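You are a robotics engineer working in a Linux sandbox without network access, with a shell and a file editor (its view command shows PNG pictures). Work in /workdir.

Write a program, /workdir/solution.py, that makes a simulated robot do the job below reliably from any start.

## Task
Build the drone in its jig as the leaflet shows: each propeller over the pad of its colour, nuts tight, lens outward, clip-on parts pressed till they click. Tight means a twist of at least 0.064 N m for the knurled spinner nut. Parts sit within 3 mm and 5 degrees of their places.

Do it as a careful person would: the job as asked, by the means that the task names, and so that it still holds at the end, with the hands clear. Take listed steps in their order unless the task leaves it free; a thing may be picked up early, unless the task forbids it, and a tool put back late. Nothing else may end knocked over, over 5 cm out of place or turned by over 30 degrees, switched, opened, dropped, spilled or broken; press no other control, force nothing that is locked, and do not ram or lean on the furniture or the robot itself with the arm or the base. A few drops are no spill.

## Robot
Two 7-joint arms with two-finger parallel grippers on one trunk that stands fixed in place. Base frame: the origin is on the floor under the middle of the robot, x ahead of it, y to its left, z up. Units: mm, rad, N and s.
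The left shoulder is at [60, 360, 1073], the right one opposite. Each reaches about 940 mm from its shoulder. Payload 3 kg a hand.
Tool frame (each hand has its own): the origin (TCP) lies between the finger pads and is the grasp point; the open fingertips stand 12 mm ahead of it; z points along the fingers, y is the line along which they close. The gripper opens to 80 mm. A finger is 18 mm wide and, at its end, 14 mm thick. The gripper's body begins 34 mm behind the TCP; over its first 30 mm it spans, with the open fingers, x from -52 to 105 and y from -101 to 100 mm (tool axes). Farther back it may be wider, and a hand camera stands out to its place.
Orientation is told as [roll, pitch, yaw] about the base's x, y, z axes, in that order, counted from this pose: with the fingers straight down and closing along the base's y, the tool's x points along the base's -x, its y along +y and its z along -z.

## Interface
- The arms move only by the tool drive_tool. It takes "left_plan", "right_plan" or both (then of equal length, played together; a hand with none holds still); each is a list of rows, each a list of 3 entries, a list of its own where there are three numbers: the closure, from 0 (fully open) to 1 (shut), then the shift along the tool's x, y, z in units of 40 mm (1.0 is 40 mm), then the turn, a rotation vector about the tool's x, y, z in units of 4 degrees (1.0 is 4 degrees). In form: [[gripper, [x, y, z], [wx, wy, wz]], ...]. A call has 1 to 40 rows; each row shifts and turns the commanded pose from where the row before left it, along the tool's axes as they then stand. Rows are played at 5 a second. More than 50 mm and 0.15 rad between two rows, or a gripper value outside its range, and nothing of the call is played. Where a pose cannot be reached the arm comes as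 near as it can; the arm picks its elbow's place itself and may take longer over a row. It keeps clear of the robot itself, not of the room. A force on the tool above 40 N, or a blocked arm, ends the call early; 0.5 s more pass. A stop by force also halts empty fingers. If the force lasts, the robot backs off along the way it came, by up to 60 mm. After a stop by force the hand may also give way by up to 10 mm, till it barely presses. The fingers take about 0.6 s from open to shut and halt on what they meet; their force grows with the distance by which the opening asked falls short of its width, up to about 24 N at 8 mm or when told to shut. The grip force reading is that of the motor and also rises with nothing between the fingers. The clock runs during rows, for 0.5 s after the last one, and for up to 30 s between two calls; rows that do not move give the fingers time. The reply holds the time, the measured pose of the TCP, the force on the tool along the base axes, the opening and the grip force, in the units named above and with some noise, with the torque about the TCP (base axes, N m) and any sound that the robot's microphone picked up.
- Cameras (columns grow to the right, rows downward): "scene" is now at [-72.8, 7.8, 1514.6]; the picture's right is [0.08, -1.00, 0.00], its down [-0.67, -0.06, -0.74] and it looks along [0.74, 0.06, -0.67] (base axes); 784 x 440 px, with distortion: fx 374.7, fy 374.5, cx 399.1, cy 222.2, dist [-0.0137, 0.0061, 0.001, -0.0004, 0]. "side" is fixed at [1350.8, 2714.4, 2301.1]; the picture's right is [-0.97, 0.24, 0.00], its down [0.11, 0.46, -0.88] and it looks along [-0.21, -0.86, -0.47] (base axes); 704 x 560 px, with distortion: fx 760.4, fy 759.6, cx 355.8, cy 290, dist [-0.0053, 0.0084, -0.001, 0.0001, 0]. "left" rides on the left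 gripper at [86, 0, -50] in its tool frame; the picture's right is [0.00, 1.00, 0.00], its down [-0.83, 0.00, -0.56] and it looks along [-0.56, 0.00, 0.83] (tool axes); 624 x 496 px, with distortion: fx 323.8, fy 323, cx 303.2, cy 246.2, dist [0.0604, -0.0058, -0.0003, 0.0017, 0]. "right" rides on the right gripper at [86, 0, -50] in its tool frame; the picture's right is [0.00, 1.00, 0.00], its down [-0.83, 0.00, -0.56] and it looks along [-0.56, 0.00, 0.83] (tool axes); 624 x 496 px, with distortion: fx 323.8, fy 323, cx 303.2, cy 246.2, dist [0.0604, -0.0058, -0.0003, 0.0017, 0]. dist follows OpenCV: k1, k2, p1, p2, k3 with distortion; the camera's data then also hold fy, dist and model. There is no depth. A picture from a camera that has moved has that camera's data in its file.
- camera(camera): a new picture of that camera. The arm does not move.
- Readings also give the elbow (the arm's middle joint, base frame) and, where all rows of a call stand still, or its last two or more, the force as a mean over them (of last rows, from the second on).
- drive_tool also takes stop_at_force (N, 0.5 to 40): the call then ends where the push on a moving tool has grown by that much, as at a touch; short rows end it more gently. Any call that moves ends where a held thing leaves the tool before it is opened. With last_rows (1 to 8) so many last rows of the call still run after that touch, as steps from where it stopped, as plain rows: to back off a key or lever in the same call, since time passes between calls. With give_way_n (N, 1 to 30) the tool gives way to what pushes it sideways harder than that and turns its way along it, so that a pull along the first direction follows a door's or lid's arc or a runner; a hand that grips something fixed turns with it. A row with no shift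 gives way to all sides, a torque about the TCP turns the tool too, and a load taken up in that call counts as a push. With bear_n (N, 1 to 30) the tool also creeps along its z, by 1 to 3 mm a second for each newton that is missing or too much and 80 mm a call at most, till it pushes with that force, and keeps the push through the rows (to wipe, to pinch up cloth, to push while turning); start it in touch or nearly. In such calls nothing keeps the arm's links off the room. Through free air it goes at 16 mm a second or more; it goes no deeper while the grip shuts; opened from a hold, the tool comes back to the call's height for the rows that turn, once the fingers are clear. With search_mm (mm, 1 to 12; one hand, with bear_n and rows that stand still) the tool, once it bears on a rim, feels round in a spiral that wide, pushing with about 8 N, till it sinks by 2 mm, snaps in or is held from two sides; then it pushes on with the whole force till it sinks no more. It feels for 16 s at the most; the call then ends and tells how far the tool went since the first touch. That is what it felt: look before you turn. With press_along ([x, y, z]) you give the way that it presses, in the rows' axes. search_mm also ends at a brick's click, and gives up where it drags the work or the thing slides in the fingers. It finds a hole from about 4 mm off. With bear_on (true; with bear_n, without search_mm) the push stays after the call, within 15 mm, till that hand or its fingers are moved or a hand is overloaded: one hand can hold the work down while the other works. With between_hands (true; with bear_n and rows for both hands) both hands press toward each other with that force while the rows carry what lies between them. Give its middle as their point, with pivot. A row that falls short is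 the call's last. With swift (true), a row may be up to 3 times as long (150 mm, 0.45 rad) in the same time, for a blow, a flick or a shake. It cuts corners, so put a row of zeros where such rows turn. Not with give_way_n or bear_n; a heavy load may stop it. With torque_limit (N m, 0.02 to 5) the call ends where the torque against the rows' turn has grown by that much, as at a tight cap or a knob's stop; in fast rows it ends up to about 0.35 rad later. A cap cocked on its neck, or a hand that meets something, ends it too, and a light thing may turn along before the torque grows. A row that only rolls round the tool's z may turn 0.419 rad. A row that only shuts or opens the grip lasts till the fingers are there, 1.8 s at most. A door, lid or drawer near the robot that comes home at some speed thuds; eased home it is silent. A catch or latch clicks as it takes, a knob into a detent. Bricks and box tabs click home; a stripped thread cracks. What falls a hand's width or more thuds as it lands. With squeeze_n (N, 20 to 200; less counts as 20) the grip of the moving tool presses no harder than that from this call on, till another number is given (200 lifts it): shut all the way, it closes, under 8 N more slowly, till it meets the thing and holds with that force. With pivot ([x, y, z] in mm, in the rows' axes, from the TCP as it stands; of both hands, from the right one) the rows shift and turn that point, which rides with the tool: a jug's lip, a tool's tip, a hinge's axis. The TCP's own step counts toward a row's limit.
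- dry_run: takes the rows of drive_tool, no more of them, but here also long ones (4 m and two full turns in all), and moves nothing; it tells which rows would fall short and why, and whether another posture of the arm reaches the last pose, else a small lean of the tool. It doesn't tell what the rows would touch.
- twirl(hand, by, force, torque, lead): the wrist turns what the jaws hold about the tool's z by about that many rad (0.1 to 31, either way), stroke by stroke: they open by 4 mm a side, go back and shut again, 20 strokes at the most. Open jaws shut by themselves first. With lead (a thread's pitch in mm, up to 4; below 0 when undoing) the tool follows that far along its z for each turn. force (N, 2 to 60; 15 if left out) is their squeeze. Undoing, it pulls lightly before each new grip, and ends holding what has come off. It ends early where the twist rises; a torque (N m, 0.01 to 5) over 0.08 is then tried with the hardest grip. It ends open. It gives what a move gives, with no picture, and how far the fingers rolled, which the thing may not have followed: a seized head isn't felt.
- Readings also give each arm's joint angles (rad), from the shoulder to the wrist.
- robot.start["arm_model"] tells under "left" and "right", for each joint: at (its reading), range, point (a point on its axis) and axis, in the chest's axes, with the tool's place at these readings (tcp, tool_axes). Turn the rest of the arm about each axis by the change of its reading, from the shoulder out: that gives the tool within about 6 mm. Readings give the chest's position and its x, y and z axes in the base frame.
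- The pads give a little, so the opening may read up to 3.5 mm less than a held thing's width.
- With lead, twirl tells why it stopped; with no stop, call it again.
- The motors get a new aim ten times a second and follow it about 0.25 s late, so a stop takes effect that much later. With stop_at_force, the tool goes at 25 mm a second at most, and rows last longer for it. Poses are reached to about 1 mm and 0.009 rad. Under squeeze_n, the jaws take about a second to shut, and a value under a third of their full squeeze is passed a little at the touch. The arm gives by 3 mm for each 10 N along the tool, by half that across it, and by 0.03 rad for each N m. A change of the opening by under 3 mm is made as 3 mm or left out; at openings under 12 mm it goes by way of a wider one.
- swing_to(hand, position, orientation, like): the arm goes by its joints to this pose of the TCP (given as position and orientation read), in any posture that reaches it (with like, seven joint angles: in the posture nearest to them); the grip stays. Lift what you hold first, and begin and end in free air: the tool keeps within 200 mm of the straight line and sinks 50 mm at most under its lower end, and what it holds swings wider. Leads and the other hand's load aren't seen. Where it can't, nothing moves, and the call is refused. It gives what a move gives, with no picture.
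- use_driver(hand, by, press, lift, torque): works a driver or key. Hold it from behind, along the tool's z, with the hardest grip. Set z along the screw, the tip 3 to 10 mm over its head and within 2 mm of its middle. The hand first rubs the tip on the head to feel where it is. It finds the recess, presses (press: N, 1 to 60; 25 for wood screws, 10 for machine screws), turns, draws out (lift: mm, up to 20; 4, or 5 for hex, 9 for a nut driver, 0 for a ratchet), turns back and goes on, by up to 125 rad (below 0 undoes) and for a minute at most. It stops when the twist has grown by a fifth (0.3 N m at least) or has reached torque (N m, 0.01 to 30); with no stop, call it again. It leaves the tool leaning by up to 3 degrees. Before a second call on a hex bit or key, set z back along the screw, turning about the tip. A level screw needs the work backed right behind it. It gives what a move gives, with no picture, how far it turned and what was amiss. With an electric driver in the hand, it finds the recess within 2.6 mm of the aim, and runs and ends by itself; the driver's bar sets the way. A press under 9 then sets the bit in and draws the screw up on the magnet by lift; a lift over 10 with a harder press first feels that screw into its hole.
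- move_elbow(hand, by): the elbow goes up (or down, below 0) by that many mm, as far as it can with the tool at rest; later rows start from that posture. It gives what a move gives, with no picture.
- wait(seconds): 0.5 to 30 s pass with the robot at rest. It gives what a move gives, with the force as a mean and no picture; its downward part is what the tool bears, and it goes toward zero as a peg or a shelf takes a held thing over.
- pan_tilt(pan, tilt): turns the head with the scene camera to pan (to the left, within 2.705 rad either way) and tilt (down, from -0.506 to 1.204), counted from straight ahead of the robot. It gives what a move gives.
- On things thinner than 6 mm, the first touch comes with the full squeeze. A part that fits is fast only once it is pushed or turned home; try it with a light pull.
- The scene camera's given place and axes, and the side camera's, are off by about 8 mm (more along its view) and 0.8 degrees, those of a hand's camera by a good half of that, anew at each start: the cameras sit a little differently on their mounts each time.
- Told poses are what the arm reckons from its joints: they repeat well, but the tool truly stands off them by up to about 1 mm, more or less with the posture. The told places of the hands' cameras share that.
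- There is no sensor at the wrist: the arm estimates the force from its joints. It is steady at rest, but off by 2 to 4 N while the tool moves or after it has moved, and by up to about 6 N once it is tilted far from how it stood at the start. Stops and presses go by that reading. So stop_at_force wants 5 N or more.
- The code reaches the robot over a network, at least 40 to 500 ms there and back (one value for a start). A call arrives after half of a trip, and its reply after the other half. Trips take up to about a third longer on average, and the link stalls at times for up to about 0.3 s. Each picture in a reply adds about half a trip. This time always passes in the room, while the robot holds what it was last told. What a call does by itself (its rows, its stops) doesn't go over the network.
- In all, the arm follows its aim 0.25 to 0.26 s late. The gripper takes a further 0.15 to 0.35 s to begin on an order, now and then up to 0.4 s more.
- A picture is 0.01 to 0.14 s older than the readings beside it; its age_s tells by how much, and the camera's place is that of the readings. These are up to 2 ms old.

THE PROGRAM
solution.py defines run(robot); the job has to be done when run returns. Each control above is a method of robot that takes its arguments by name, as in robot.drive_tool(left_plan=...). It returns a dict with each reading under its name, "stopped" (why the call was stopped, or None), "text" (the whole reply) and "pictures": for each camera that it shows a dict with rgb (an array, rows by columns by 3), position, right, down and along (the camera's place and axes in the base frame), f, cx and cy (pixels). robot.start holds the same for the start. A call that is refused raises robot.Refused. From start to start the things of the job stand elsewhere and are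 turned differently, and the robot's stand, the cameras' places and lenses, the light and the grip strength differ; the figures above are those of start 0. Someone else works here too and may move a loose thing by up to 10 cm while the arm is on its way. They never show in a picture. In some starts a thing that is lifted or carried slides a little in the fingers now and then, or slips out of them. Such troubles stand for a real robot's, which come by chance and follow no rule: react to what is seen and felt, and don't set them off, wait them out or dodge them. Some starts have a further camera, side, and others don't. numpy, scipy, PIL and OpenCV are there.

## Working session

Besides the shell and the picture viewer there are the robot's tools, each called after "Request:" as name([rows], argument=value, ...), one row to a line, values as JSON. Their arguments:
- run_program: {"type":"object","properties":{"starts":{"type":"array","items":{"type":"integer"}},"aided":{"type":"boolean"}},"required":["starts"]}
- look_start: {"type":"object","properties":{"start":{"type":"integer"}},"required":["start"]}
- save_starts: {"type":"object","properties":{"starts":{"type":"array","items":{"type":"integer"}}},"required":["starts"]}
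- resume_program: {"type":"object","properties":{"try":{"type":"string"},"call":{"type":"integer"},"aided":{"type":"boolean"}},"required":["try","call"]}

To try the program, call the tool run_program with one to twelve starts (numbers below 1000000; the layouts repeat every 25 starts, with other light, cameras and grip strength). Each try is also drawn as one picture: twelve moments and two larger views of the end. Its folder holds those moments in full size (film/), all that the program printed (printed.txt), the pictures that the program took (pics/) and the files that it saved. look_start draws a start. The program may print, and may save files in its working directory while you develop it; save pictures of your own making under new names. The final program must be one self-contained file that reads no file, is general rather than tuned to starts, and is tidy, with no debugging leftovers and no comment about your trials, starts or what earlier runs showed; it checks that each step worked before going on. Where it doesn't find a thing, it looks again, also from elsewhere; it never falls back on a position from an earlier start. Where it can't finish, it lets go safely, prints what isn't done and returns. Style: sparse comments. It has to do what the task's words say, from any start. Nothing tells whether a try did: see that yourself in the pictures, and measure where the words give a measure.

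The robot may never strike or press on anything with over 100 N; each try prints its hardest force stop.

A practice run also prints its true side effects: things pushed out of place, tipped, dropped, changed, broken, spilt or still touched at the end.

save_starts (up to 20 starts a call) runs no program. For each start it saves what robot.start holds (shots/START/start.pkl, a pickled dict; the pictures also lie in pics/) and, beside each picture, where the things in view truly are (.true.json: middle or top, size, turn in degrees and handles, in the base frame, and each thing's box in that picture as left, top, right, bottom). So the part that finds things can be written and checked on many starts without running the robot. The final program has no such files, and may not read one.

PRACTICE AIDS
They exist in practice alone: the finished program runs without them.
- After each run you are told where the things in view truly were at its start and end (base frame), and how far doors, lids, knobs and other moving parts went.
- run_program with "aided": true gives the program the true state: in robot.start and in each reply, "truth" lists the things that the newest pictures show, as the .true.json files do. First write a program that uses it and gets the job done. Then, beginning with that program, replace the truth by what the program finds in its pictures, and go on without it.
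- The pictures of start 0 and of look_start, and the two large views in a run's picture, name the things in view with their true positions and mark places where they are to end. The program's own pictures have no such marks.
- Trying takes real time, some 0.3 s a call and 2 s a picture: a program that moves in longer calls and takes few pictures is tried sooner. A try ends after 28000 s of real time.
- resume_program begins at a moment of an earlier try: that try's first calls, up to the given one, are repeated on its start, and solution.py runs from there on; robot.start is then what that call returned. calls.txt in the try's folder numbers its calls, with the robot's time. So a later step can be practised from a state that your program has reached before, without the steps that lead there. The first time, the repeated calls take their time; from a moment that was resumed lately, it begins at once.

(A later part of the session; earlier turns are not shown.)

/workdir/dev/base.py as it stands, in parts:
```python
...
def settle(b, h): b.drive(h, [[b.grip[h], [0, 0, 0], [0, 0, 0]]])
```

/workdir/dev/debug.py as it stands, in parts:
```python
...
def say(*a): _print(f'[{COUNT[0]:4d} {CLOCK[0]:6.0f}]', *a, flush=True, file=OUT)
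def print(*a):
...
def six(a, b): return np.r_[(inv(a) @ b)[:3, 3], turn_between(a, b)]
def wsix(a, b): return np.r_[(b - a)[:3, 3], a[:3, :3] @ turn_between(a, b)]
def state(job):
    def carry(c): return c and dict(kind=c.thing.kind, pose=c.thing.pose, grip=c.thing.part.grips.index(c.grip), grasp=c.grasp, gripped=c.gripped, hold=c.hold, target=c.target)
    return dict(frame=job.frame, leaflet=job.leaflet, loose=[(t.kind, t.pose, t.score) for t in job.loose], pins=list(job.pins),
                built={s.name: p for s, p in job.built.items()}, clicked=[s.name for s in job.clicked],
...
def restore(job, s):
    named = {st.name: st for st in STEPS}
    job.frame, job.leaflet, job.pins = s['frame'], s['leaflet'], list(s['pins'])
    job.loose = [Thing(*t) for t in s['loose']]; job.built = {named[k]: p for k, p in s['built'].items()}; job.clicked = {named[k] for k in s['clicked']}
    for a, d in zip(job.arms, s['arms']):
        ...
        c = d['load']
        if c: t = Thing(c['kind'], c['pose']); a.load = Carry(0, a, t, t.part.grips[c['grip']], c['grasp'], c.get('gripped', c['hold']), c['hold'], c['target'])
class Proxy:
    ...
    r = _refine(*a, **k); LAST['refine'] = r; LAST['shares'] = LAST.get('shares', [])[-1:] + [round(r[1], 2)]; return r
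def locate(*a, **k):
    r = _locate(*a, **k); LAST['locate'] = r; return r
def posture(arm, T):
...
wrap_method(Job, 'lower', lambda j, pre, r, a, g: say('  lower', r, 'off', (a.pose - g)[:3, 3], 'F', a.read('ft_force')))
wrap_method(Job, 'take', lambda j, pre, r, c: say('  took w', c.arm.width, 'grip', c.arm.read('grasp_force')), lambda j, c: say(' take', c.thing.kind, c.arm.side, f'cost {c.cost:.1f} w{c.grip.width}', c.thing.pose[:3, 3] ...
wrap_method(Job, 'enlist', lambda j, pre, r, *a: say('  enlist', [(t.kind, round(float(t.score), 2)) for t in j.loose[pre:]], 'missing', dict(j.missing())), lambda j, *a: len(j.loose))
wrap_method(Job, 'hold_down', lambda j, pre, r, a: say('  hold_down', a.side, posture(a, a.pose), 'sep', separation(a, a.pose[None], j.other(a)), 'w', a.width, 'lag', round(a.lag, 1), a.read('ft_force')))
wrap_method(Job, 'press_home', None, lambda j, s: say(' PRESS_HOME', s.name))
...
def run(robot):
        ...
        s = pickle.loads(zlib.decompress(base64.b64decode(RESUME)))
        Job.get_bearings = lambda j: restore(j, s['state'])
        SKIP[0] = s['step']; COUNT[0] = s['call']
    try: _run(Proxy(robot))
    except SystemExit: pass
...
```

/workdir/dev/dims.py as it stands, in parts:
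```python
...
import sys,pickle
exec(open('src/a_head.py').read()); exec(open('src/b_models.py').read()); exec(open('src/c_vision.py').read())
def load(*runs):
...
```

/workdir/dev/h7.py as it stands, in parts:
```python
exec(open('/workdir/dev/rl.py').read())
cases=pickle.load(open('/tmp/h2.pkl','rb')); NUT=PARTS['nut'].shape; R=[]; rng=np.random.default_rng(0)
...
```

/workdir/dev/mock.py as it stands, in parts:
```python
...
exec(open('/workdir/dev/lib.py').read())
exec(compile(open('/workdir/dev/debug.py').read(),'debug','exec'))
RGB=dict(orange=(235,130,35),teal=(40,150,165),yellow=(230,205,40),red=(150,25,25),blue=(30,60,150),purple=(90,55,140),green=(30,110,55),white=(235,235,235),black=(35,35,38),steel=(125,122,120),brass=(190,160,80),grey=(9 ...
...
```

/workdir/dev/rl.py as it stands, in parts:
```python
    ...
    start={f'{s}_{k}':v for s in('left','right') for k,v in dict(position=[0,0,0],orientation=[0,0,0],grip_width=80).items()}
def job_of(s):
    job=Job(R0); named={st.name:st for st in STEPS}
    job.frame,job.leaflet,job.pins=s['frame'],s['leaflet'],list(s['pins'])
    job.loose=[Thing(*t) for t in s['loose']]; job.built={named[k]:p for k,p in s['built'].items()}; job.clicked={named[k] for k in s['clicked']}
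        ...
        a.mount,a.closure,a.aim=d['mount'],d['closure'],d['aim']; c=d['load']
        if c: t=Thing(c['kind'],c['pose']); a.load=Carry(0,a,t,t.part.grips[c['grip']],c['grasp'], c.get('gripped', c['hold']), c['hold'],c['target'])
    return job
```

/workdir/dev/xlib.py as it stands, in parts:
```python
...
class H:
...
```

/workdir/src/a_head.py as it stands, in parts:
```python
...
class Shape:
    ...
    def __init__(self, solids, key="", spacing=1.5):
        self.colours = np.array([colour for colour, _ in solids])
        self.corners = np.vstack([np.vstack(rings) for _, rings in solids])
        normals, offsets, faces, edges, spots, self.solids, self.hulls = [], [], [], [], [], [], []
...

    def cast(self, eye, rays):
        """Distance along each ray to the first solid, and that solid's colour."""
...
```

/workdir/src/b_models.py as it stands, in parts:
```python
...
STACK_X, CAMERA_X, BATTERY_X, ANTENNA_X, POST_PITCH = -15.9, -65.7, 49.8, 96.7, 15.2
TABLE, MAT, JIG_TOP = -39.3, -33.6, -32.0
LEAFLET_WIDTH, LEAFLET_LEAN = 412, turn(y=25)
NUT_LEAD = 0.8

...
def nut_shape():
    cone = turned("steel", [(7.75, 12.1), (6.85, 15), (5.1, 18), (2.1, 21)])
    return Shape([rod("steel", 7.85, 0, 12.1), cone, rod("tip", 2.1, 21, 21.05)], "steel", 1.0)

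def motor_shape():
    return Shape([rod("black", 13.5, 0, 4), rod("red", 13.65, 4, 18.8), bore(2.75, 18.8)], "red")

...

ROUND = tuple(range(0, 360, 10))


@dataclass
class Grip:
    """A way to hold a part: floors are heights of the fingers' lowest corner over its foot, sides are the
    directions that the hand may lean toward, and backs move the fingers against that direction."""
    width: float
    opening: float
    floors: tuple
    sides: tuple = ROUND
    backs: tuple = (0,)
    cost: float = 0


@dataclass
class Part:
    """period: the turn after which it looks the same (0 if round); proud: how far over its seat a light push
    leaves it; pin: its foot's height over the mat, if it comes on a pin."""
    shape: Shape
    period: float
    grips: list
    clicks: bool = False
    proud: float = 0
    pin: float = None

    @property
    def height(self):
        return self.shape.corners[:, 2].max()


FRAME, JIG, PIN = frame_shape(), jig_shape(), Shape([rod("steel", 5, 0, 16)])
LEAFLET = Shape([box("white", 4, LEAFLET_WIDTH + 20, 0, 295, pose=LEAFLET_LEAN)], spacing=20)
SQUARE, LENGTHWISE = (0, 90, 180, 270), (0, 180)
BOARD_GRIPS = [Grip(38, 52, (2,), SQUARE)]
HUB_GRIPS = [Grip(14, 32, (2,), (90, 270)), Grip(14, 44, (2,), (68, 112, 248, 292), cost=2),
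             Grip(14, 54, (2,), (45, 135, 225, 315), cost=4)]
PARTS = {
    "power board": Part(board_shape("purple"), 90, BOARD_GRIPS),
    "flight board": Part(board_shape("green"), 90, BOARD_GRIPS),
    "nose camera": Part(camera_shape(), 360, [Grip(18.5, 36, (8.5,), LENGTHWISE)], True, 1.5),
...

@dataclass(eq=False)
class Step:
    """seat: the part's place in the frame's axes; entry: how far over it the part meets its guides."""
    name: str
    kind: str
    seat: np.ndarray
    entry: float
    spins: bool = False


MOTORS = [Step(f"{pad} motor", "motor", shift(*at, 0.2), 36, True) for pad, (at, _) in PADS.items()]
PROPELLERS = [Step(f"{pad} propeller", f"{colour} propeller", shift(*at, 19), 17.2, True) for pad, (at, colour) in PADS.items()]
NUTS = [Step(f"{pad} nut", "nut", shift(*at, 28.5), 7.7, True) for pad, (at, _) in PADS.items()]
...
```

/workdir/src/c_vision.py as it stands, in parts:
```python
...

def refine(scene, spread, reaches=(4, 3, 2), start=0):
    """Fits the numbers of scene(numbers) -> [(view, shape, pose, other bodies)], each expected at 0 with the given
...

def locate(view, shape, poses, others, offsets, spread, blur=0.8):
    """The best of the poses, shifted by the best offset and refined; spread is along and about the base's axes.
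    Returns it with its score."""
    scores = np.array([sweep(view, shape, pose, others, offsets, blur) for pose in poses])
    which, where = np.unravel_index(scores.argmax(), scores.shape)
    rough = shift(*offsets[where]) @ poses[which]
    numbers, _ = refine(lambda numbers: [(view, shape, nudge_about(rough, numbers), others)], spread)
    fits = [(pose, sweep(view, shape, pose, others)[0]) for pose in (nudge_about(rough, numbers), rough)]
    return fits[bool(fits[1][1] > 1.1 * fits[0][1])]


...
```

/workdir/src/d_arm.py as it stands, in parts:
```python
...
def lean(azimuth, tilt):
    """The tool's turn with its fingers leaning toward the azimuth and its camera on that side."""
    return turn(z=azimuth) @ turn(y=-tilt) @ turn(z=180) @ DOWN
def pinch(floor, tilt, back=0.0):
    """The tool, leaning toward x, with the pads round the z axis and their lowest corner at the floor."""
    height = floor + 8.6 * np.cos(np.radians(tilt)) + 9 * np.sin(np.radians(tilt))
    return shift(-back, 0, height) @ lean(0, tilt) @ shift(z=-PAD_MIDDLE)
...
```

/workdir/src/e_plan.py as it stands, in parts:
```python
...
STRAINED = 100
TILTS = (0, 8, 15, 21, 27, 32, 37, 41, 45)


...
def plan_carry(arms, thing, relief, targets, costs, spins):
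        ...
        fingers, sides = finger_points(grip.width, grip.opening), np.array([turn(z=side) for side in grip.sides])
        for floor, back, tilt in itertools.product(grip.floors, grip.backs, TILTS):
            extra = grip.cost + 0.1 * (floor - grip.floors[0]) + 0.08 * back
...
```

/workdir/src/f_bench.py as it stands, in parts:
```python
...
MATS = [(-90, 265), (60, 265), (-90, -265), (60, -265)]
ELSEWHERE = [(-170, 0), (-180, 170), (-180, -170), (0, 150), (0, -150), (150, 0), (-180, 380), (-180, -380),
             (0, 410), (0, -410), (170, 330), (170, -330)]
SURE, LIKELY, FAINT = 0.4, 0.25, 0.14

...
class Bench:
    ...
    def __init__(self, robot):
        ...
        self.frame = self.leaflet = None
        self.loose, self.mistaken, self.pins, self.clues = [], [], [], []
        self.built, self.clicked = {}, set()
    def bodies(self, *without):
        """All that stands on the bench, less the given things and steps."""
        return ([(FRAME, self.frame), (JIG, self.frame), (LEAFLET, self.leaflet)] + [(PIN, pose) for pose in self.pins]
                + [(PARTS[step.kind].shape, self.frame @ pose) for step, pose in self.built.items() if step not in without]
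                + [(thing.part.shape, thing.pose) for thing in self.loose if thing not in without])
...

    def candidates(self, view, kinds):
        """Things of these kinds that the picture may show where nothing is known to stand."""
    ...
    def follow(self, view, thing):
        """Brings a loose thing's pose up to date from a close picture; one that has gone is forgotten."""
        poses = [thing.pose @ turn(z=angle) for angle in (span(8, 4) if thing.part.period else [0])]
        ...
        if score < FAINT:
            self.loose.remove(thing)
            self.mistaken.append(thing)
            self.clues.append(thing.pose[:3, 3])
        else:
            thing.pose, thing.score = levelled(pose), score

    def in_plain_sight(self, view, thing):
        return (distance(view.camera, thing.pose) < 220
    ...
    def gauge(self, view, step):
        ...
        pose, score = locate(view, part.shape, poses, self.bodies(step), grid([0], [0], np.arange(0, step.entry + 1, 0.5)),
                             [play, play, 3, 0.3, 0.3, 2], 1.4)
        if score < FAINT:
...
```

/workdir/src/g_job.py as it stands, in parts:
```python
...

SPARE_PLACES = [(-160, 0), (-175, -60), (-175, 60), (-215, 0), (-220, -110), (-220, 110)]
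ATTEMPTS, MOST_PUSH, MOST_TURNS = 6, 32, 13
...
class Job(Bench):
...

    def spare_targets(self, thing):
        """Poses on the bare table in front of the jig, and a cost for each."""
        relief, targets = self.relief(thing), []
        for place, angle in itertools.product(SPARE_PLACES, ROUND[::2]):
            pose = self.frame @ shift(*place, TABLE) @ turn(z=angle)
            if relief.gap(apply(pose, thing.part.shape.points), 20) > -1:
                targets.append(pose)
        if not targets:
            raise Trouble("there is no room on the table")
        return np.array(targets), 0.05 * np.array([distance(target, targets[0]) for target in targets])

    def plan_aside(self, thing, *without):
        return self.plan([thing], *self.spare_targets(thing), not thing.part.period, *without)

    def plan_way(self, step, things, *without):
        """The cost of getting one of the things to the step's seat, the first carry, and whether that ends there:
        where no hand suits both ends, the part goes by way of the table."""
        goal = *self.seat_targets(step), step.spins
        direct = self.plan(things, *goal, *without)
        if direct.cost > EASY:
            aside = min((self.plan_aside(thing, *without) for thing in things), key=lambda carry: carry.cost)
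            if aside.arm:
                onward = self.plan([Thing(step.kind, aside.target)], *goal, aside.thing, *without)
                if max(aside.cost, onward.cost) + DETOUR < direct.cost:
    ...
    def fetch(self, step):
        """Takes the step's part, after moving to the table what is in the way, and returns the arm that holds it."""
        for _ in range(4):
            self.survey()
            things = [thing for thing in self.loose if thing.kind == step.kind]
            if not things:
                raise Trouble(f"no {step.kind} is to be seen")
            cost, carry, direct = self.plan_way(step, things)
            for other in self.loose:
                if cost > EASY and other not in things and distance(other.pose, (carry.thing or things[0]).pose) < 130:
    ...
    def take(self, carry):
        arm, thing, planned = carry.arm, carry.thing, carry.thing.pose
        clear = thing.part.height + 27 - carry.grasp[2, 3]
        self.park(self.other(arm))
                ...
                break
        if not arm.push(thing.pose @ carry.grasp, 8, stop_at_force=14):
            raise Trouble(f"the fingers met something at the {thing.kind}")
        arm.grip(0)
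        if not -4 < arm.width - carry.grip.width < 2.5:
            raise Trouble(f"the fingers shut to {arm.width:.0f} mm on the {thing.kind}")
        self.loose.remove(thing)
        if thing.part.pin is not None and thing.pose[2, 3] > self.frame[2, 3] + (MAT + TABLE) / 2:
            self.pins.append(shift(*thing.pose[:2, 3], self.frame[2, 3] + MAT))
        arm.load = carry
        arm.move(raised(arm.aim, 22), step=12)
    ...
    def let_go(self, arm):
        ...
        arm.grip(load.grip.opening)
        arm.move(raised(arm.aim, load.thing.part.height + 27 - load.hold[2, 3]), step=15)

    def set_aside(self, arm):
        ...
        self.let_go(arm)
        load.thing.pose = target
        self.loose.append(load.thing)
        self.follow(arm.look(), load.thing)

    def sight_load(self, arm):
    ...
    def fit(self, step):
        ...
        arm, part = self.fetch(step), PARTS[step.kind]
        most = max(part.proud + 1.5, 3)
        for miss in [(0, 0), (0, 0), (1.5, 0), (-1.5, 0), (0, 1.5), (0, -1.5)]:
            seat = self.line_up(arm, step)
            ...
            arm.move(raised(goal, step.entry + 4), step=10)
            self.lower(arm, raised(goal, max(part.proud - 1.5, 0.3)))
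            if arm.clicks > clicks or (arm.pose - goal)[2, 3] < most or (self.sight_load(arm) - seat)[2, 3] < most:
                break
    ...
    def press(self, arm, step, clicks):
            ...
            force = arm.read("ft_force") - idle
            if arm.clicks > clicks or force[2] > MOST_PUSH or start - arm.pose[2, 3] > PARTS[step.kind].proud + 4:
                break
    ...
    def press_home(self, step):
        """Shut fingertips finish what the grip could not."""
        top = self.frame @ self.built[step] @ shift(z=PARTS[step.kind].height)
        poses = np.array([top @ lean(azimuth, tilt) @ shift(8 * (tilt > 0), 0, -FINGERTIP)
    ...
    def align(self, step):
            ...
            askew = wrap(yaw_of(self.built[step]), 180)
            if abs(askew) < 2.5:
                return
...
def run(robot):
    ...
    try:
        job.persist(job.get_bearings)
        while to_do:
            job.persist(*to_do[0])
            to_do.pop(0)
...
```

```bash
cd /workdir
python3 - <<'EOF'
exec(open('dev/sub.py').read())
f='src/a_head.py'
sub(f,"""        self.colours = np.array([colour for colour, _ in solids])
""","""        self.made_of, self.spacing = solids, spacing
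        self.colours = np.array([colour for colour, _ in solids])
""")
sub(f,"""    def cast(self, eye, rays):""","""    def moved(self, pose):
        return Shape([(colour, [apply(pose, ring) for ring in rings]) for colour, rings in self.made_of], self.key, self.spacing)

    def lowest(self, pose):
        return apply(pose, self.corners)[:, 2].min()

    def highest(self, pose):
        return apply(pose, self.corners)[:, 2].max()

    def cast(self, eye, rays):""")
f='src/b_models.py'
s=open(f).read()
a=s.index('ROUND = tuple'); b=s.index('@dataclass(eq=False)\nclass Step')
s=s[:a]+'''ROUND = tuple(range(0, 360, 10))
TILTS = (0, 8, 15, 21, 27, 32, 37, 41, 45)


@dataclass
class Grip:
    """A way to hold a part: floors are heights of the fingers' lowest corner over its foot, sides are the
    directions that the hand may lean toward, and backs move the fingers against that direction."""
    width: float
    opening: float
    floors: tuple
    sides: tuple = ROUND
    backs: tuple = (0,)
    tilts: tuple = TILTS
    cost: float = 0


@dataclass(eq=False)
class Part:
    """period: the turn after which it looks the same (0 if round); proud: the most that a light push leaves it
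    over its seat; pin: its foot's height over the mat, if it comes on a pin; falls: the sides that it may
    fall on; rest: for a fallen part, the pose of the upright one in its axes."""
    kind: str
    shape: Shape
    period: float
    grips: list
    clicks: bool = False
    proud: float = 3
    pin: float = None
    falls: tuple = ()
    rest: np.ndarray = None

    def fallen(self, side):
        """The part on its side, with its top toward x and the place to grip it over the origin."""
        rest = shift(-self.grips[0].floors[0] - 9) @ turn(y=90) @ turn(z=side)
        rest = raised(rest, -self.shape.lowest(rest))
        shape = self.shape.moved(rest)
        width, floor = np.ptp(shape.corners[:, 1]), max(rest[2, 3] - 12, 1.5)
        grips = [Grip(width, width + 13, (floor, floor + 3), (0, 180), tilts=(-24, -20, -14, 0, 20, 40, 45, 50))]
        return Part(self.kind, shape, 360, grips, rest=rest)


FRAME, JIG = frame_shape(), jig_shape()
PINS = {0: Shape([rod("steel", 2, 0, 7)]), 7.8: Shape([rod("steel", 5, 0, 7.8), rod("steel", 2, 7.8, 15)])}
LEAFLET = Shape([box("white", 4, LEAFLET_WIDTH + 20, 0, 295, pose=LEAFLET_LEAN)], spacing=20)
SQUARE, LENGTHWISE = (0, 90, 180, 270), (0, 180)
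BOARD_GRIPS = [Grip(38, 52, (2,), SQUARE)]
HUB_GRIPS = [Grip(14, 32, (2,), (90, 270)), Grip(14, 44, (2,), (68, 112, 248, 292), cost=2),
             Grip(14, 54, (2,), (45, 135, 225, 315), cost=4)]
PARTS = {part.kind: part for part in [
    Part("power board", board_shape("purple"), 90, BOARD_GRIPS),
    Part("flight board", board_shape("green"), 90, BOARD_GRIPS),
    Part("nose camera", camera_shape(), 360, [Grip(18.5, 36, (8.5,), LENGTHWISE)], True, 3.5, falls=(0, 90, 270)),
    Part("canopy", canopy_shape(), 90, [Grip(47, 60, (10, 14), SQUARE), Grip(5.8, 24, (33.5,), cost=8)], True, 4, falls=(0,)),
    Part("battery", battery_shape(), 180, [Grip(33.5, 48, (11, 15, 19), LENGTHWISE, (0, 10, 20))], True, 7, falls=(90,)),
    Part("motor", motor_shape(), 0, [Grip(27.3, 42, (4, 9))], pin=0, falls=(0,)),
    Part("orange propeller", propeller_shape("orange", 1), 180, HUB_GRIPS, pin=7.8),
    Part("teal propeller", propeller_shape("teal", -1), 180, HUB_GRIPS, pin=7.8),
    Part("nut", nut_shape(), 0, [Grip(15.7, 28, (2.5,))], False, 7.2, 0, (0,)),
    Part("puck", Shape([rod("black", 12.9, 0, 11.8)], "black"), 0, [Grip(25.8, 40, (2.5,))], True, 3.3, 0, (0,)),
    Part("antenna", antenna_shape(), 0, [Grip(15.7, 32, (48,))], True, 5, 0, (0,)),
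]}
FALLEN = {kind: [part.fallen(side) for side in part.falls] for kind, part in PARTS.items()}


'''+s[b:]
s=s.replace("TABLE, MAT, JIG_TOP = -39.3, -33.6, -32.0\n","TABLE, MAT, JIG_TOP = -39.3, -33.6, -32.0\nTABLE_FRONT, TABLE_SIDE = -237, 410\n")
s=s.replace('rod("steel", 7.85, 0, 12.1), cone, rod("tip", 2.1, 21, 21.05)]','rod("steel", 7.85, 0, 12.1), cone, rod("tip", 2.1, 21, 21.05), bore(2.6, -0.05)]')
s=s.replace('rod("red", 13.65, 4, 18.8), bore(2.75, 18.8)]','rod("red", 13.65, 4, 18.8), bore(2.75, 18.8)]')
open(f,'w').write(s)

f='src/c_vision.py'
sub(f,'''    numbers, _ = refine(lambda numbers: [(view, shape, nudge_about(rough, numbers), others)], spread)
    fits = [(pose, sweep(view, shape, pose, others)[0]) for pose in (nudge_about(rough, numbers), rough)]
    return fits[bool(fits[1][1] > 1.1 * fits[0][1])]
''','''    return settle([view], shape, rough, others, spread)
''')
sub(f,'''def locate(view, shape, poses, others, offsets, spread, blur=0.8):
    """The best of the poses, shifted by the best offset and refined; spread is along and about the base's axes.
    Returns it with its score."""
''','''def settle(views, shape, rough, others, spread):
    """The pose refined on all the views, and its score; spread is along and about the base's axes."""
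    numbers, share = refine(lambda numbers: [(view, shape, nudge_about(rough, numbers), others) for view in views], spread)
    pose = nudge_about(rough, numbers)
    return pose, np.sqrt(share) * np.mean([sweep(view, shape, pose, others) for view in views])


def locate(view, shape, poses, others, offsets, spread, blur=0.8):
    """The best of the poses, shifted by the best offset and settled."""
''')
sub(f,"def refine(scene, spread, reaches=(4, 3, 2), start=0):","def refine(scene, spread, reaches=(5, 3, 2), start=0):")

f='src/d_arm.py'
sub(f,"9 * np.sin(np.radians(tilt))","9 * abs(np.sin(np.radians(tilt)))")
sub(f,'''    """The tool's turn with its fingers leaning toward the azimuth and its camera on that side."""''','''    """The tool's turn with its camera toward the azimuth and its fingers leaning that way."""''')
f='src/e_plan.py'
sub(f,"TILTS = (0, 8, 15, 21, 27, 32, 37, 41, 45)\n","")
sub(f,'''    kind: str
    pose: np.ndarray
    score: float = 1.0

    @property
    def part(self):
        return PARTS[self.kind]
''','''    part: Part
    pose: np.ndarray
    score: float = 1.0

    @property
    def kind(self):
        return self.part.kind

    @property
    def middle(self):
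        return apply(self.pose, self.part.shape.middle)
''')
sub(f,"itertools.product(grip.floors, grip.backs, TILTS)","itertools.product(grip.floors, grip.backs, grip.tilts)")

f='src/f_bench.py'
s=open(f).read()
s=s.replace('''ELSEWHERE = [(-170, 0), (-180, 170), (-180, -170), (0, 150), (0, -150), (150, 0), (-180, 380), (-180, -380),
             (0, 410), (0, -410), (170, 330), (170, -330)]
SURE, LIKELY, FAINT = 0.4, 0.25, 0.14''','''ELSEWHERE = [(-160, 0), (-160, 170), (-160, -170), (0, 130), (0, -130), (130, 0), (-160, 350), (-160, -350),
             (0, 380), (0, -380), (170, 300), (170, -300)]
SURE, LIKELY, FAINT = 0.4, 0.27, 0.17''')
s=s.replace("self.loose, self.mistaken, self.pins, self.clues = [], [], [], []","self.loose, self.pins, self.clues = [], [], []")
s=s.replace("(LEAFLET, self.leaflet)] + [(PIN, pose) for pose in self.pins]\n","(LEAFLET, self.leaflet)] + self.pins\n")
a=s.index("    def candidates("); b=s.index("    def in_plain_sight(")
s=s[:a]+'''    def look_down(self, point, reach=240, azimuths=ROUND[::2]):
        """A picture of the point by the hand on its side."""
        arm = self.arms[int(point[1] < self.frame[1, 3])]
        self.park(self.other(arm))
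        return self.look_at(arm, point, reach, azimuths)

    def candidates(self, view, parts):
        """Such parts as the picture may show where nothing is known to stand, best first."""
        bodies, found = [body for body in self.bodies() if body[0] not in PINS.values()], []
        relief = Relief(self.frame, bodies)
        places = apply(self.frame, grid(np.arange(TABLE_FRONT, 300, 2), span(TABLE_SIDE + 60, 2), [MAT]))
        places = places[np.linalg.norm(places - view.camera[:3, 3], axis=1) < 330]
        places = places[relief.height(relief.cells(places), 4) < places[:, 2] + 3]
        for part in parts:
            found += [Thing(part, pose, score) for score, pose
                      in search(view, part.shape, rests_of(part), places + (part.pin or 0) * Z, bodies) if score > FAINT]
        return sorted(found, key=lambda thing: -thing.score)

    def is_news(self, thing, known):
        return thing.kind in self.missing() and all(np.linalg.norm(thing.middle - other.middle) > 12 for other in known)

    def take_stock(self):
        """Finds the parts that stand on the mats."""
        found = []
        for spot in MATS:
            view = self.look_down(apply(self.frame, (*spot, MAT)))
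            if view:
                found += self.candidates(view, [PARTS[kind] for kind in self.missing()])
            for thing in sorted(found, key=lambda thing: -thing.score):
                if thing.score > (LIKELY if spot is MATS[-1] else SURE) and self.is_news(thing, self.loose):
                    self.loose.append(thing)
                    if thing.part.pin is not None:
                        self.pins.append((PINS[thing.part.pin], raised(thing.pose, -thing.part.pin)))

    def survey(self, kind):
        """Looks for the missing parts, upright or fallen: at the clues, and all round if none of this kind is known."""
        clues, self.clues, refuted = self.clues, [], []
        spots = list(apply(self.frame, [(x, y, MAT) for x, y in MATS + ELSEWHERE]))
        if clues:
            spots.sort(key=lambda spot: np.linalg.norm(spot - clues[0]))
        for count, spot in enumerate([np.r_[clue[:2], spots[0][2]] for clue in clues] + spots):
            if not self.missing() or (count >= len(clues) and any(thing.kind == kind for thing in self.loose)):
                return
            view = self.look_down(spot)
            found = self.candidates(view, [part for kind in self.missing() for part in [PARTS[kind], *FALLEN[kind]]]) if view else []
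            for thing in found[:6]:
                if thing.score > 0.8 * LIKELY and self.is_news(thing, self.loose + refuted * (thing.score < SURE)):
                    best = self.second_look(view, [other for other in found if np.linalg.norm(other.middle - thing.middle) < 20])
                    (self.loose if best.score > LIKELY else refuted).append(best)

    def second_look(self, first, rivals):
        """A picture from another side tells which of the rivals for one place is right, and how high it lies."""
        middle, back = rivals[0].middle, first.camera[:3, 3] - rivals[0].middle
        azimuths = [azimuth for azimuth in ROUND[::2] if unit(back) @ turn(z=azimuth)[:3, 0] < 0.1]
        second, bodies = self.look_down(middle, 170, azimuths), self.bodies()
        heights = np.arange(-16, 12, 0.75)[:, None, None] * back / back[2]
        offsets = (heights + grid(span(1.5, 0.75), span(1.5, 0.75), [0])).reshape(-1, 3)
        for thing in rivals:
            if second:
                shape = thing.part.shape
                rough = shift(*offsets[sweep(second, shape, thing.pose, bodies, offsets, 0.9).argmax()]) @ thing.pose
                thing.pose, thing.score = settle([first, second], shape, rough, bodies, [2, 2, 2, 4, 4, 4])
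            if tilt_of(thing.pose) < 3:
                thing.pose = levelled(thing.pose)
        return max(rivals, key=lambda thing: thing.score)

    def follow(self, view, thing):
        """Brings a loose thing's pose up to date from a close picture; one that has gone is forgotten."""
        poses = [thing.pose @ turn(z=angle) for angle in (span(8, 4) if thing.part.period else [0])]
        pose, score = locate(view, thing.part.shape, poses, self.bodies(thing), grid(span(7, 0.75), span(7, 0.75), [0]),
                             [2, 2, 0.7, 0.1, 0.1, 3])
        if score < max(FAINT, 0.5 * thing.score):
            self.loose.remove(thing)
            self.clues.append(thing.middle)
        else:
            thing.pose = pose

'''+s[b:]
s=s.replace("[play, play, 3, 0.3, 0.3, 2], 1.4)","[play, play, 3, 0.3, 0.3, 2], 1.1)")
open(f,'w').write(s)

f='src/g_job.py'
sub(f,"SPARE_PLACES = [(-160, 0), (-175, -60), (-175, 60), (-215, 0), (-220, -110), (-220, 110)]","SPARE_PLACES = [(-160, 0), (-175, -55), (-175, 55), (-200, 0), (-205, -85), (-205, 85)]")
s=open(f).read()
a=s.index("    def spare_targets("); b=s.index("    def plan_aside(")
s=s[:a]+'''    def spare_targets(self, thing):
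        """Poses on the bare table in front of the jig, and a cost for each. A fallen part is best stood up,
        at least so far that it drops on to its foot."""
        shape, ways = thing.part.shape, [(np.eye(4), 0)]
        if thing.part.rest is not None:
            foot, upright = thing.part.rest[:3, 3], PARTS[thing.kind].shape
            tipping = np.degrees(np.arctan2(foot[2], upright.middle[2]))
            ways = [(shift(-shape.middle[0]), 60)] + [(turn(y=askew - 90) @ shift(*-foot), 0.3 * askew)
                                                      for askew in (0, 10, 20, 26) if askew < 0.72 * tipping]
        relief, targets, costs = self.relief(thing), [], []
        for place, angle, (way, cost) in itertools.product(SPARE_PLACES, ROUND[::2], ways):
            pose = shift(*place, TABLE - shape.lowest(way)) @ turn(z=angle) @ way
            points = apply(pose, shape.points[::4])
            if points[:, 0].min() > TABLE_FRONT + 10 and relief.gap(apply(self.frame, points), 20) > -1:
                targets.append(self.frame @ pose)
                costs.append(cost + 0.05 * np.linalg.norm(np.subtract(place, SPARE_PLACES[0])))
        if not targets:
            raise Trouble("there is no room on the table")
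        return np.array(targets), np.array(costs)

'''+s[b:]
s=s.replace("self.plan([Thing(step.kind, aside.target)], *goal","self.plan([Thing(aside.thing.part, aside.target)], *goal")
s=s.replace('''            self.survey()
            things = [thing for thing in self.loose if thing.kind == step.kind]
            if not things:
                raise Trouble(f"no {step.kind} is to be seen")
            cost, carry, direct = self.plan_way(step, things)
''','''            self.survey(step.kind)
            things = [thing for thing in self.loose if thing.kind == step.kind]
            if not things:
                raise Trouble(f"no {step.kind} is to be seen")
            things = [thing for thing in things if thing.part.rest is not None][:1] or things
            cost, carry, direct = self.plan_way(step, things)
''')
s=s.replace('''        goal = *self.seat_targets(step), step.spins
        direct =''','''        if things[0].part.rest is not None:
            aside = self.plan_aside(things[0], *without)
            return aside.cost - 30, aside, False
        goal = *self.seat_targets(step), step.spins
        direct =''')
s=s.replace("for _ in range(4):\n            self.survey","for _ in range(6):\n            self.survey")
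s=s.replace("clear = thing.part.height + 27 - carry.grasp[2, 3]","clear = thing.part.shape.highest(planned) + 27 - (planned @ carry.grasp)[2, 3]")
s=s.replace('''        if not arm.push(thing.pose @ carry.grasp, 8, stop_at_force=14):
            raise Trouble(f"the fingers met something at the {thing.kind}")
        arm.grip(0)
''','''        arm.push(thing.pose @ carry.grasp, 8, stop_at_force=14)
        if distance(arm.pose, thing.pose @ carry.grasp) > 6:
            self.forget(thing)
            raise Trouble(f"the fingers met something at the {thing.kind}")
        if arm.lag > 2:
            arm.relax()
        arm.grip(0)
''')
s=s.replace('''            raise Trouble(f"the fingers shut to {arm.width:.0f} mm on the {thing.kind}")
        self.loose.remove(thing)
        if thing.part.pin is not None and thing.pose[2, 3] > self.frame[2, 3] + (MAT + TABLE) / 2:
            self.pins.append(shift(*thing.pose[:2, 3], self.frame[2, 3] + MAT))
''','''            self.forget(thing)
            raise Trouble(f"the fingers shut to {arm.width:.0f} mm on the {thing.kind}")
        self.loose.remove(thing)
''')
s=s.replace("arm.move(raised(arm.aim, load.thing.part.height + 27 - load.hold[2, 3]), step=15)","arm.move(raised(arm.aim, load.thing.part.shape.highest(arm.aim @ inv(load.hold)) + 27 - arm.aim[2, 3]), step=15)")
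s=s.replace('''        load.thing.pose = target
        self.loose.append(load.thing)
        self.follow(arm.look(), load.thing)
''','''        thing = Thing(load.thing.part, target, load.thing.score)
        if tilt_of(target) > 45:
            upright = levelled(target @ thing.part.rest)
            thing = Thing(PARTS[thing.kind], raised(upright, self.frame[2, 3] + TABLE - upright[2, 3]), thing.score)
        self.loose.append(thing)
        self.follow(arm.look(), thing)
''')
s=s.replace("        most = max(part.proud + 1.5, 3)\n","")
s=s.replace("max(part.proud - 1.5, 0.3)","max(part.proud - 4, 0.3)").replace("[2, 3] < most","[2, 3] < part.proud")
s=s.replace("PARTS[step.kind].proud + 4:","PARTS[step.kind].proud + 2.5:")
s=s.replace("top = self.frame @ self.built[step] @ shift(z=PARTS[step.kind].height)","top = self.frame @ self.built[step] @ shift(z=PARTS[step.kind].shape.highest(np.eye(4)))")
s=s.replace("if abs(askew) < 2.5:","if abs(askew) < 3.2:")
s=s.replace("        job.persist(job.get_bearings)\n","        job.persist(job.get_bearings)\n        job.persist(job.take_stock)\n")
open(f,'w').write(s)
f='src/f_bench.py'
sub(f,'''            self.loose.remove(thing)
            self.clues.append(thing.middle)
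        else:
            thing.pose = pose
''','''            self.forget(thing)
        else:
            thing.pose = pose

    def forget(self, thing):
        self.loose.remove(thing)
        self.clues.append(thing.middle)
''')
sub(f,"; one that has gone is forgotten.",", if it is still there.")

f='dev/debug.py'
sub(f,"""def carry(c): return c and dict(kind=c.thing.kind,""","""def carry(c): return c and dict(kind=code(c.thing.part),""")
sub(f,"loose=[(t.kind, t.pose, t.score) for t in job.loose], pins=list(job.pins),","loose=[(code(t.part), t.pose, t.score) for t in job.loose], pins=[(7.8 * (s is not PINS[0]), p) for s, p in job.pins],")
sub(f,"def state(job):","""def code(part): return part.kind if part.rest is None else (part.kind, FALLEN[part.kind].index(part))
def decode(c): return PARTS[c] if isinstance(c, str) else FALLEN[c[0]][c[1]]
def state(job):""")
sub(f,"s['leaflet'], list(s['pins'])","s['leaflet'], [(PINS[p[0]], p[1]) if isinstance(p, tuple) else (PINS[0], p) for p in s['pins']]")
sub(f,"[Thing(*t) for t in s['loose']]","[Thing(decode(t[0]), *t[1:]) for t in s['loose']]")
sub(f,"t = Thing(c['kind'], c['pose'])","t = Thing(decode(c['kind']), c['pose'])")
s=open(f).read()
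a=s.index("wrap_method(Job, 'enlist'"); b=s.index("wrap_method(Job, 'hold_down'")
s=s[:a]+"""wrap_method(Job, 'take_stock', lambda j, pre, r: say('  stock', [(t.kind, round(float(t.score), 2)) for t in j.loose], 'missing', dict(j.missing())))
wrap_method(Job, 'candidates', lambda j, pre, r, v, parts: any(p.rest is not None for p in parts) and say('  cands', [(code(t.part), round(float(t.score), 2), *t.middle[:2].round().tolist()) for t in r[:5]]))
wrap_method(Job, 'second_look', lambda j, pre, r, v, rivals: say('  second', [(code(t.part), round(float(t.score), 2)) for t in rivals], r.pose[:3, 3] - [0, 0, j.frame[2, 3]], 'yaw', round(yaw_of(r.pose)), 'tilt', round(tilt_of(r.pose), 1)))
wrap_method(Job, 'set_aside', lambda j, pre, r, a: say('  set aside', [(code(t.part), t.pose[:3, 3]) for t in j.loose[-1:]]))
"""+s[b:]
s=s.replace("say(' take', c.thing.kind,","say(' take', code(c.thing.part),")
s=s.replace("        Job.get_bearings = lambda j: restore(j, s['state'])\n","        Job.get_bearings = lambda j: restore(j, s['state'])\n        Job.take_stock = lambda j: None\n")
s=s.replace("def locate(*a, **k):\n    r = _locate(*a, **k); LAST['locate'] = r; return r","def locate(*a, **k):\n    r = _locate(*a, **k); LAST['locate'] = r; return r")
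open(f,'w').write(s)
f='dev/rl.py'
sub(f,"s['leaflet'],list(s['pins'])","s['leaflet'],[(PINS[p[0]], p[1]) if isinstance(p, tuple) else (PINS[0], p) for p in s['pins']]")
sub(f,"[Thing(*t) for t in s['loose']]","[Thing(decode(t[0]),*t[1:]) for t in s['loose']]")
sub(f,"t=Thing(c['kind'],c['pose'])","t=Thing(decode(c['kind']),c['pose'])")
sub(f,"def job_of(s):","def decode(c): return PARTS[c] if isinstance(c, str) else FALLEN[c[0]][c[1]]\ndef job_of(s):")
EOF
grep -n "height\b" src/g_job.py src/f_bench.py | grep "part\|PARTS"; bash dev/mk.sh; cat dev/mock.py
```

```text
"""Kinematic stand-in for logic tests: python3 dev/mock.py LAYOUT"""
import sys, os
exec(open('/workdir/dev/lib.py').read())
exec(compile(open('/workdir/dev/debug.py').read(),'debug','exec'))
RGB=dict(orange=(235,130,35),teal=(40,150,165),yellow=(230,205,40),red=(150,25,25),blue=(30,60,150),purple=(90,55,140),green=(30,110,55),white=(235,235,235),black=(35,35,38),steel=(125,122,120),brass=(190,160,80),grey=(90,90,95),hole=(8,8,8),grommet=(200,200,130),pad=(50,50,50),mat=(175,175,180))
INTR=dict(f=323.8,fy=323,cx=303.2,cy=246.2,dist=[0.0604,-0.0058,-0.0003,0.0017,0])
class Refused(Exception): pass
class Mock:
    Refused=Refused
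    def __init__(s,n):
        s.F=shift(769.8,62.3,782); s.L=pickle.load(open('/workdir/dev/lay.pkl','rb'))[n][1]; s.things=[dict(kind=k,pose=P,seat=None,click=False) for k,P in layout(n)]
        st=pickle.load(open(f'/workdir/shots/{n}/start.pkl','rb'))
        s.aim={h:shift(*st[h+'_position'])@DOWN for h in M0}; s.pose=dict(s.aim); s.w={h:80. for h in M0}; s.held={h:None for h in M0}; s.t=0; s.f={h:0 for h in M0}; s.hook=None
        v=View(dict(INTR,rgb=np.zeros((496,624,3)) ),np.eye(4),80,np.eye(4)); s.rays=v.rays(grid(np.arange(496.),np.arange(624.))[:,::-1].copy())
        s.mats=[(Shape([box('mat',330,230,TABLE,MAT,(-20,y))]),s.F) for y in (260,-260)]
        s.start=s.reply()
    def reply(s,**k):
        r=dict(stopped=None,text='',clock=s.t,pictures={}); r.update(k)
        for h in M0:
            r[h+'_position']=s.pose[h][:3,3]+np.random.randn(3)*.1; r[h+'_orientation']=Rotation.from_matrix((s.pose[h]@inv(DOWN))[:3,:3]).as_euler('xyz')
            r[h+'_grip_width']=s.w[h]; r[h+'_ft_force']=[0,0,s.f[h]]; r[h+'_grasp_force']=0; r[h+'_joint angles']=[0]*7
        return r
    def floor(s,t,P):
        for st in STEPS:
            if st.kind==t['kind'] and np.linalg.norm((s.F@st.seat-P)[:2,3])<2: 
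                return (s.F@st.seat)[2,3]+(t.get('rise',4.3) if st.kind=='nut' else 1.3*(PARTS[st.kind].clicks and not t['click'])),st
        return (748.3 if abs(P[1,3]-62)>145 else 745.3),None
    def drive_tool(s,left_plan=None,right_plan=None,**k):
        h='left' if left_plan else 'right'; rows=left_plan or right_plan; assert len(rows)<=40; heard=None; s.t+=.7
        for g,d,w in rows:
            assert np.linalg.norm(d)*40<=50 and np.radians(4*np.linalg.norm(w))<=(.419 if abs(w[0])+abs(w[1])<1e-6 else .15),(d,w)
            s.t+=.2; s.aim[h]=s.aim[h]@rigid(np.array(d)*40,turn(*np.array(w)*4)[:3,:3]); P=s.aim[h].copy(); want=80*(1-g); t=s.held[h]; s.f[h]=0
            p=Posture(1 if h=='left' else -1,P[None])
            if p.spare[0]<-8: print('MOCK posture',h,P[:3,3],p.stretch,p.bend,p.roll)
            if t and want>s.w[h]:
                s.held[h]=None; z,st=s.floor(t,t['pose']); t['seat']=st; t['pose']=shift(*(s.F@st.seat if st else t['pose'])[:2,3],z)@turn(z=yaw_of(t['pose'])); t=None; s.aim[h]=P=s.pose[h]
            if t:
                Q=P@t['rel']; z,st=s.floor(t,Q)
                if st and st.kind=='nut' and t['seat']:
                    t['rise']=max(t.get('rise',4.3)+wrap(yaw_of(Q)-yaw_of(t['pose']))*.8/360,0)
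                if Q[2,3]<z:
                    s.f[h]=1.5*(z-Q[2,3]); P=raised(P,z-Q[2,3])
                    if st and PARTS[st.kind].clicks and not t['click'] and s.f[h]>18: t['click']=True; heard='snap'
                t['pose']=P@t['rel']
            elif want<s.w[h]:
                s.t+=.5; s.w[h]=want
                for t in s.things:
                    c=apply(inv(t['pose'])@P,PAD_MIDDLE*Z); part=PARTS[t['kind']]
                    if want==0 and np.hypot(*c[:2])<(26 if t['kind']=='battery' else 5) and 0<c[2]<part.height+9:
                        s.w[h]=part.grips[-1 if t['kind']=='canopy' and c[2]>38 else 0].width-.5; s.held[h]=t; t['rel']=inv(P)@t['pose']
            else: s.t+=.4*(want>s.w[h]); s.w[h]=want
            s.pose[h]=P
            for t in s.things:
                if s.w[h]==0 and t['seat'] and 'prop' in t['kind']:
                    for _ in range(20):
                        q=apply(inv(t['pose'])@P,grid([-8.65,0,8.65],[-14,-7,0,7,14],np.arange(-6,12.1,1))); q=q[(abs(q[:,2]-5)<1)&(abs(q[:,1])<63)&(abs(q[:,0])<7.4)]
                        if len(q): t['pose']=t['pose']@turn(z=.5*np.sign(q[0,0]*q[0,1]))
            if s.hook and s.hook(s,h): return s.reply(stopped='the held thing left')
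        return s.reply(**({'heard':heard} if heard else {}))
    def camera(s,camera):
        C=s.pose[camera]@M0[camera]; eye=C[:3,3]; rays=s.rays@C[:3,:3].T
        depth=np.where(rays[:,2]<-.01,(745-eye[2])/np.minimum(rays[:,2],-.01),1e4); col=np.tile([95.,150,125],(len(rays),1))
        for sh,P in s.mats+[(FRAME,s.F),(JIG,s.F),(LEAFLET,s.L),(finger_shape(s.w[camera]),s.pose[camera])]+[(PARTS[t['kind']].shape,t['pose']) for t in s.things]:
            to=apply(P,sh.middle)-eye; near=np.flatnonzero(to@to-(rays@to)**2<sh.radius**2)
            if not len(near): continue
            d,c=sh.cast(apply(inv(P),eye),rays[near]@P[:3,:3]); hit=d<depth[near]; depth[near[hit]]=d[hit]
            for name in np.unique(c[hit]): col[near[hit&(c==name)]]=RGB[name]
        pts=(rays*depth[:,None]).reshape(496,624,3); n=unit(np.cross(*np.gradient(pts,axis=(0,1))))
        im=col.reshape(496,624,3)*(.72+.28*abs(n@unit(np.array([.3,.4,1]))))[...,None]
        im=np.clip(cv2.GaussianBlur(im,(0,0),.7)+np.random.randn(496,624,3)*1.5,0,255).astype(np.uint8); cv2.imwrite('/workdir/v/mock.png',im[:,:,::-1])
        return dict(pictures={camera:dict(INTR,rgb=im)})
if __name__=='__main__':
    os.chdir('/tmp'); m=Mock(int(sys.argv[1]))
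    if len(sys.argv)>2: exec(open(sys.argv[2]).read())
    run(m)
    for t in m.things: print(t['kind'],t['seat'] and t['seat'].name,t['click'],t.get('rise'))
```

```bash
cd /workdir; cat > dev/t15.py <<'EOF'
exec(open('/workdir/dev/dims2.py').read())
ims=[]
for run,kind,pairs in (('018_start3','nut',((372,378),(378,374),(376,372))),('018_start6','motor',((267,275),(273,269),(269,267)))):
    L={l['call']:l for l in looks(run)}
    for a,b in pairs:
        j=job_of(L[a]['state']); v,w=view_of(run,L[a]),view_of(run,L[b]); t0=time.time()
        C=j.candidates(v,[PARTS[kind],*FALLEN[kind]]); print(run,a,round(time.time()-t0,1),[(t.part.rest is not None,round(float(t.score),2),t.middle.round().tolist()) for t in C[:5]])
        j.look_down=lambda *a:w
        R=[t for t in C if np.linalg.norm(t.middle-C[0].middle)<20]; best=j.second_look(v,R)
        print('    ',[(t.part.rest is not None,round(float(t.score),2)) for t in R],best.pose[:3,3]-[0,0,j.frame[2,3]],round(yaw_of(best.pose)),round(tilt_of(best.pose),1))
        ims+=[crop(x,best.part.shape,best.pose,[],4,(300,300)) for x in (v,w)]
    j.loose.append(best); t0=time.time(); c=j.plan_aside(best); print('plan',round(time.time()-t0,1),c.cost,c.arm and (c.arm.side,six(np.eye(4),c.grasp),180-tilt_of(best.pose@c.grasp),180-tilt_of(c.target@c.hold),tilt_of(c.target)))
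cv2.imwrite('v/a.png',tile(ims,6))
EOF
OMP_NUM_THREADS=1 python3 dev/t15.py &
cat > dev/t16.py <<'EOF'
exec(open('/workdir/dev/rl.py').read())
sc=[]
for n in range(0,25,2):
    st=pickle.load(open(f'/workdir/shots/{n}/start.pkl','rb'))
    class R: start=st
    row=[]
    for a in (Arm(R,'left'),Arm(R,'right')):
        v=View(st['pictures'][a.side],a.pose,a.width,a.mount); a.mount=fit_fingers(v); v=v.remounted(a.mount)
        f=find_frame(v); row.append((six(TOLD_CAMERA,a.mount)[:3].round(1).tolist(),f is not None and (f[:3,3].round().tolist(),round(float(locate(v,FRAME,[f],[],np.zeros((1,3)),[3,3,5,.7,.7,2])[1]),2))))
    print(n,row)
EOF
OMP_NUM_THREADS=1 python3 dev/t16.py > /tmp/t16.txt; wait; cat /tmp/t16.txt
```

```text
018_start3 372 2.5 [(True, 0.35, [719.0, 236.0, 756.0]), (True, 0.2, [711.0, 369.0, 756.0]), (False, 0.2, [721.0, 235.0, 759.0])]
     [(True, 0.48), (False, 0.14)] [714.38 237.53 -39.92] -165 0.0
018_start3 378 2.1 [(True, 0.3, [533.0, 274.0, 756.0]), (True, 0.23, [711.0, 369.0, 756.0]), (False, 0.23, [718.0, 238.0, 759.0]), (True, 0.21, [618.0, 245.0, 756.0]), (True, 0.2, [717.0, 241.0, 756.0])]
     [(True, 0.11), (False, 0.02)] [519.97 276.17 -48.12] 0 0.0
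018_start3 376 2.0 [(True, 0.51, [722.0, 237.0, 756.0]), (False, 0.19, [725.0, 237.0, 759.0])]
     [(True, 0.49), (False, 0.19)] [713.29 237.98 -41.19] -166 0.0
plan 0.1 inf None
018_start6 267 0.4 [(True, 0.36, [694.0, -218.0, 762.0]), (False, 0.19, [694.0, -222.0, 758.0])]
     [(True, 0.52), (False, 0.22)] [ 695.95 -217.76  -34.92] 21 0.0
018_start6 273 0.5 [(True, 0.51, [694.0, -218.0, 762.0]), (False, 0.29, [693.0, -219.0, 758.0])]
     [(True, 0.57), (False, 0.24)] [ 695.43 -218.68  -36.24] 19 0.0
018_start6 269 0.4 [(True, 0.54, [693.0, -218.0, 762.0]), (False, 0.23, [692.0, -221.0, 758.0])]
     [(True, 0.54), (False, 0.19)] [ 695.58 -218.87  -35.74] 19 0.0
plan 0.3 20.723925982817736 ('right', array([  1.16,   0.  ,  19.  , 177.27,  -0.  , -31.26]), np.float64(20.0), np.float64(44.0), np.float64(64.00000000000001))
0 [([1.9, -2.5, 3.6], ([771.0, 62.0, 783.0], 0.57)), ([4.1, 0.6, 2.1], False)]
2 [([-0.4, -0.6, -0.7], ([772.0, 63.0, 783.0], 0.51)), ([-1.3, 0.6, 2.1], ([773.0, 62.0, 788.0], 0.56))]
4 [([2.7, -1.8, -1.1], ([768.0, 62.0, 782.0], 0.56)), ([1.3, -0.8, 5.5], False)]
6 [([1.6, 4.4, 15.0], ([770.0, 63.0, 783.0], 0.55)), ([1.1, -2.2, -0.8], ([767.0, 61.0, 779.0], 0.59))]
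8 [([0.7, 1.4, -8.3], ([770.0, 63.0, 782.0], 0.61)), ([7.4, 0.9, -1.7], ([765.0, 62.0, 781.0], 0.59))]
10 [([-3.0, -1.4, -5.8], ([770.0, 61.0, 783.0], 0.64)), ([3.7, -2.4, -4.6], ([769.0, 60.0, 781.0], 0.56))]
12 [([0.8, 4.9, -10.2], ([768.0, 63.0, 780.0], 0.57)), ([3.0, 1.9, 4.6], ([770.0, 60.0, 783.0], 0.57))]
14 [([0.4, 1.9, 5.9], ([770.0, 60.0, 784.0], 0.54)), ([-0.2, -0.0, -3.1], False)]
16 [([1.8, -2.6, -1.2], ([770.0, 62.0, 782.0], 0.52)), ([5.8, 2.8, -2.9], ([769.0, 59.0, 780.0], 0.54))]
18 [([0.5, 6.3, 16.3], ([768.0, 63.0, 780.0], 0.59)), ([-1.4, 1.4, -3.0], ([771.0, 61.0, 782.0], 0.56))]
20 [([-3.1, 0.5, 1.9], ([769.0, 61.0, 783.0], 0.51)), ([0.9, 1.2, 17.2], ([769.0, 58.0, 781.0], 0.44))]
22 [([1.3, -2.2, -1.9], ([769.0, 61.0, 783.0], 0.57)), ([1.3, 1.3, 1.8], False)]
24 [([0.4, 0.6, -10.9], ([768.0, 62.0, 782.0], 0.46)), ([-0.6, -2.9, -7.3], False)]
```

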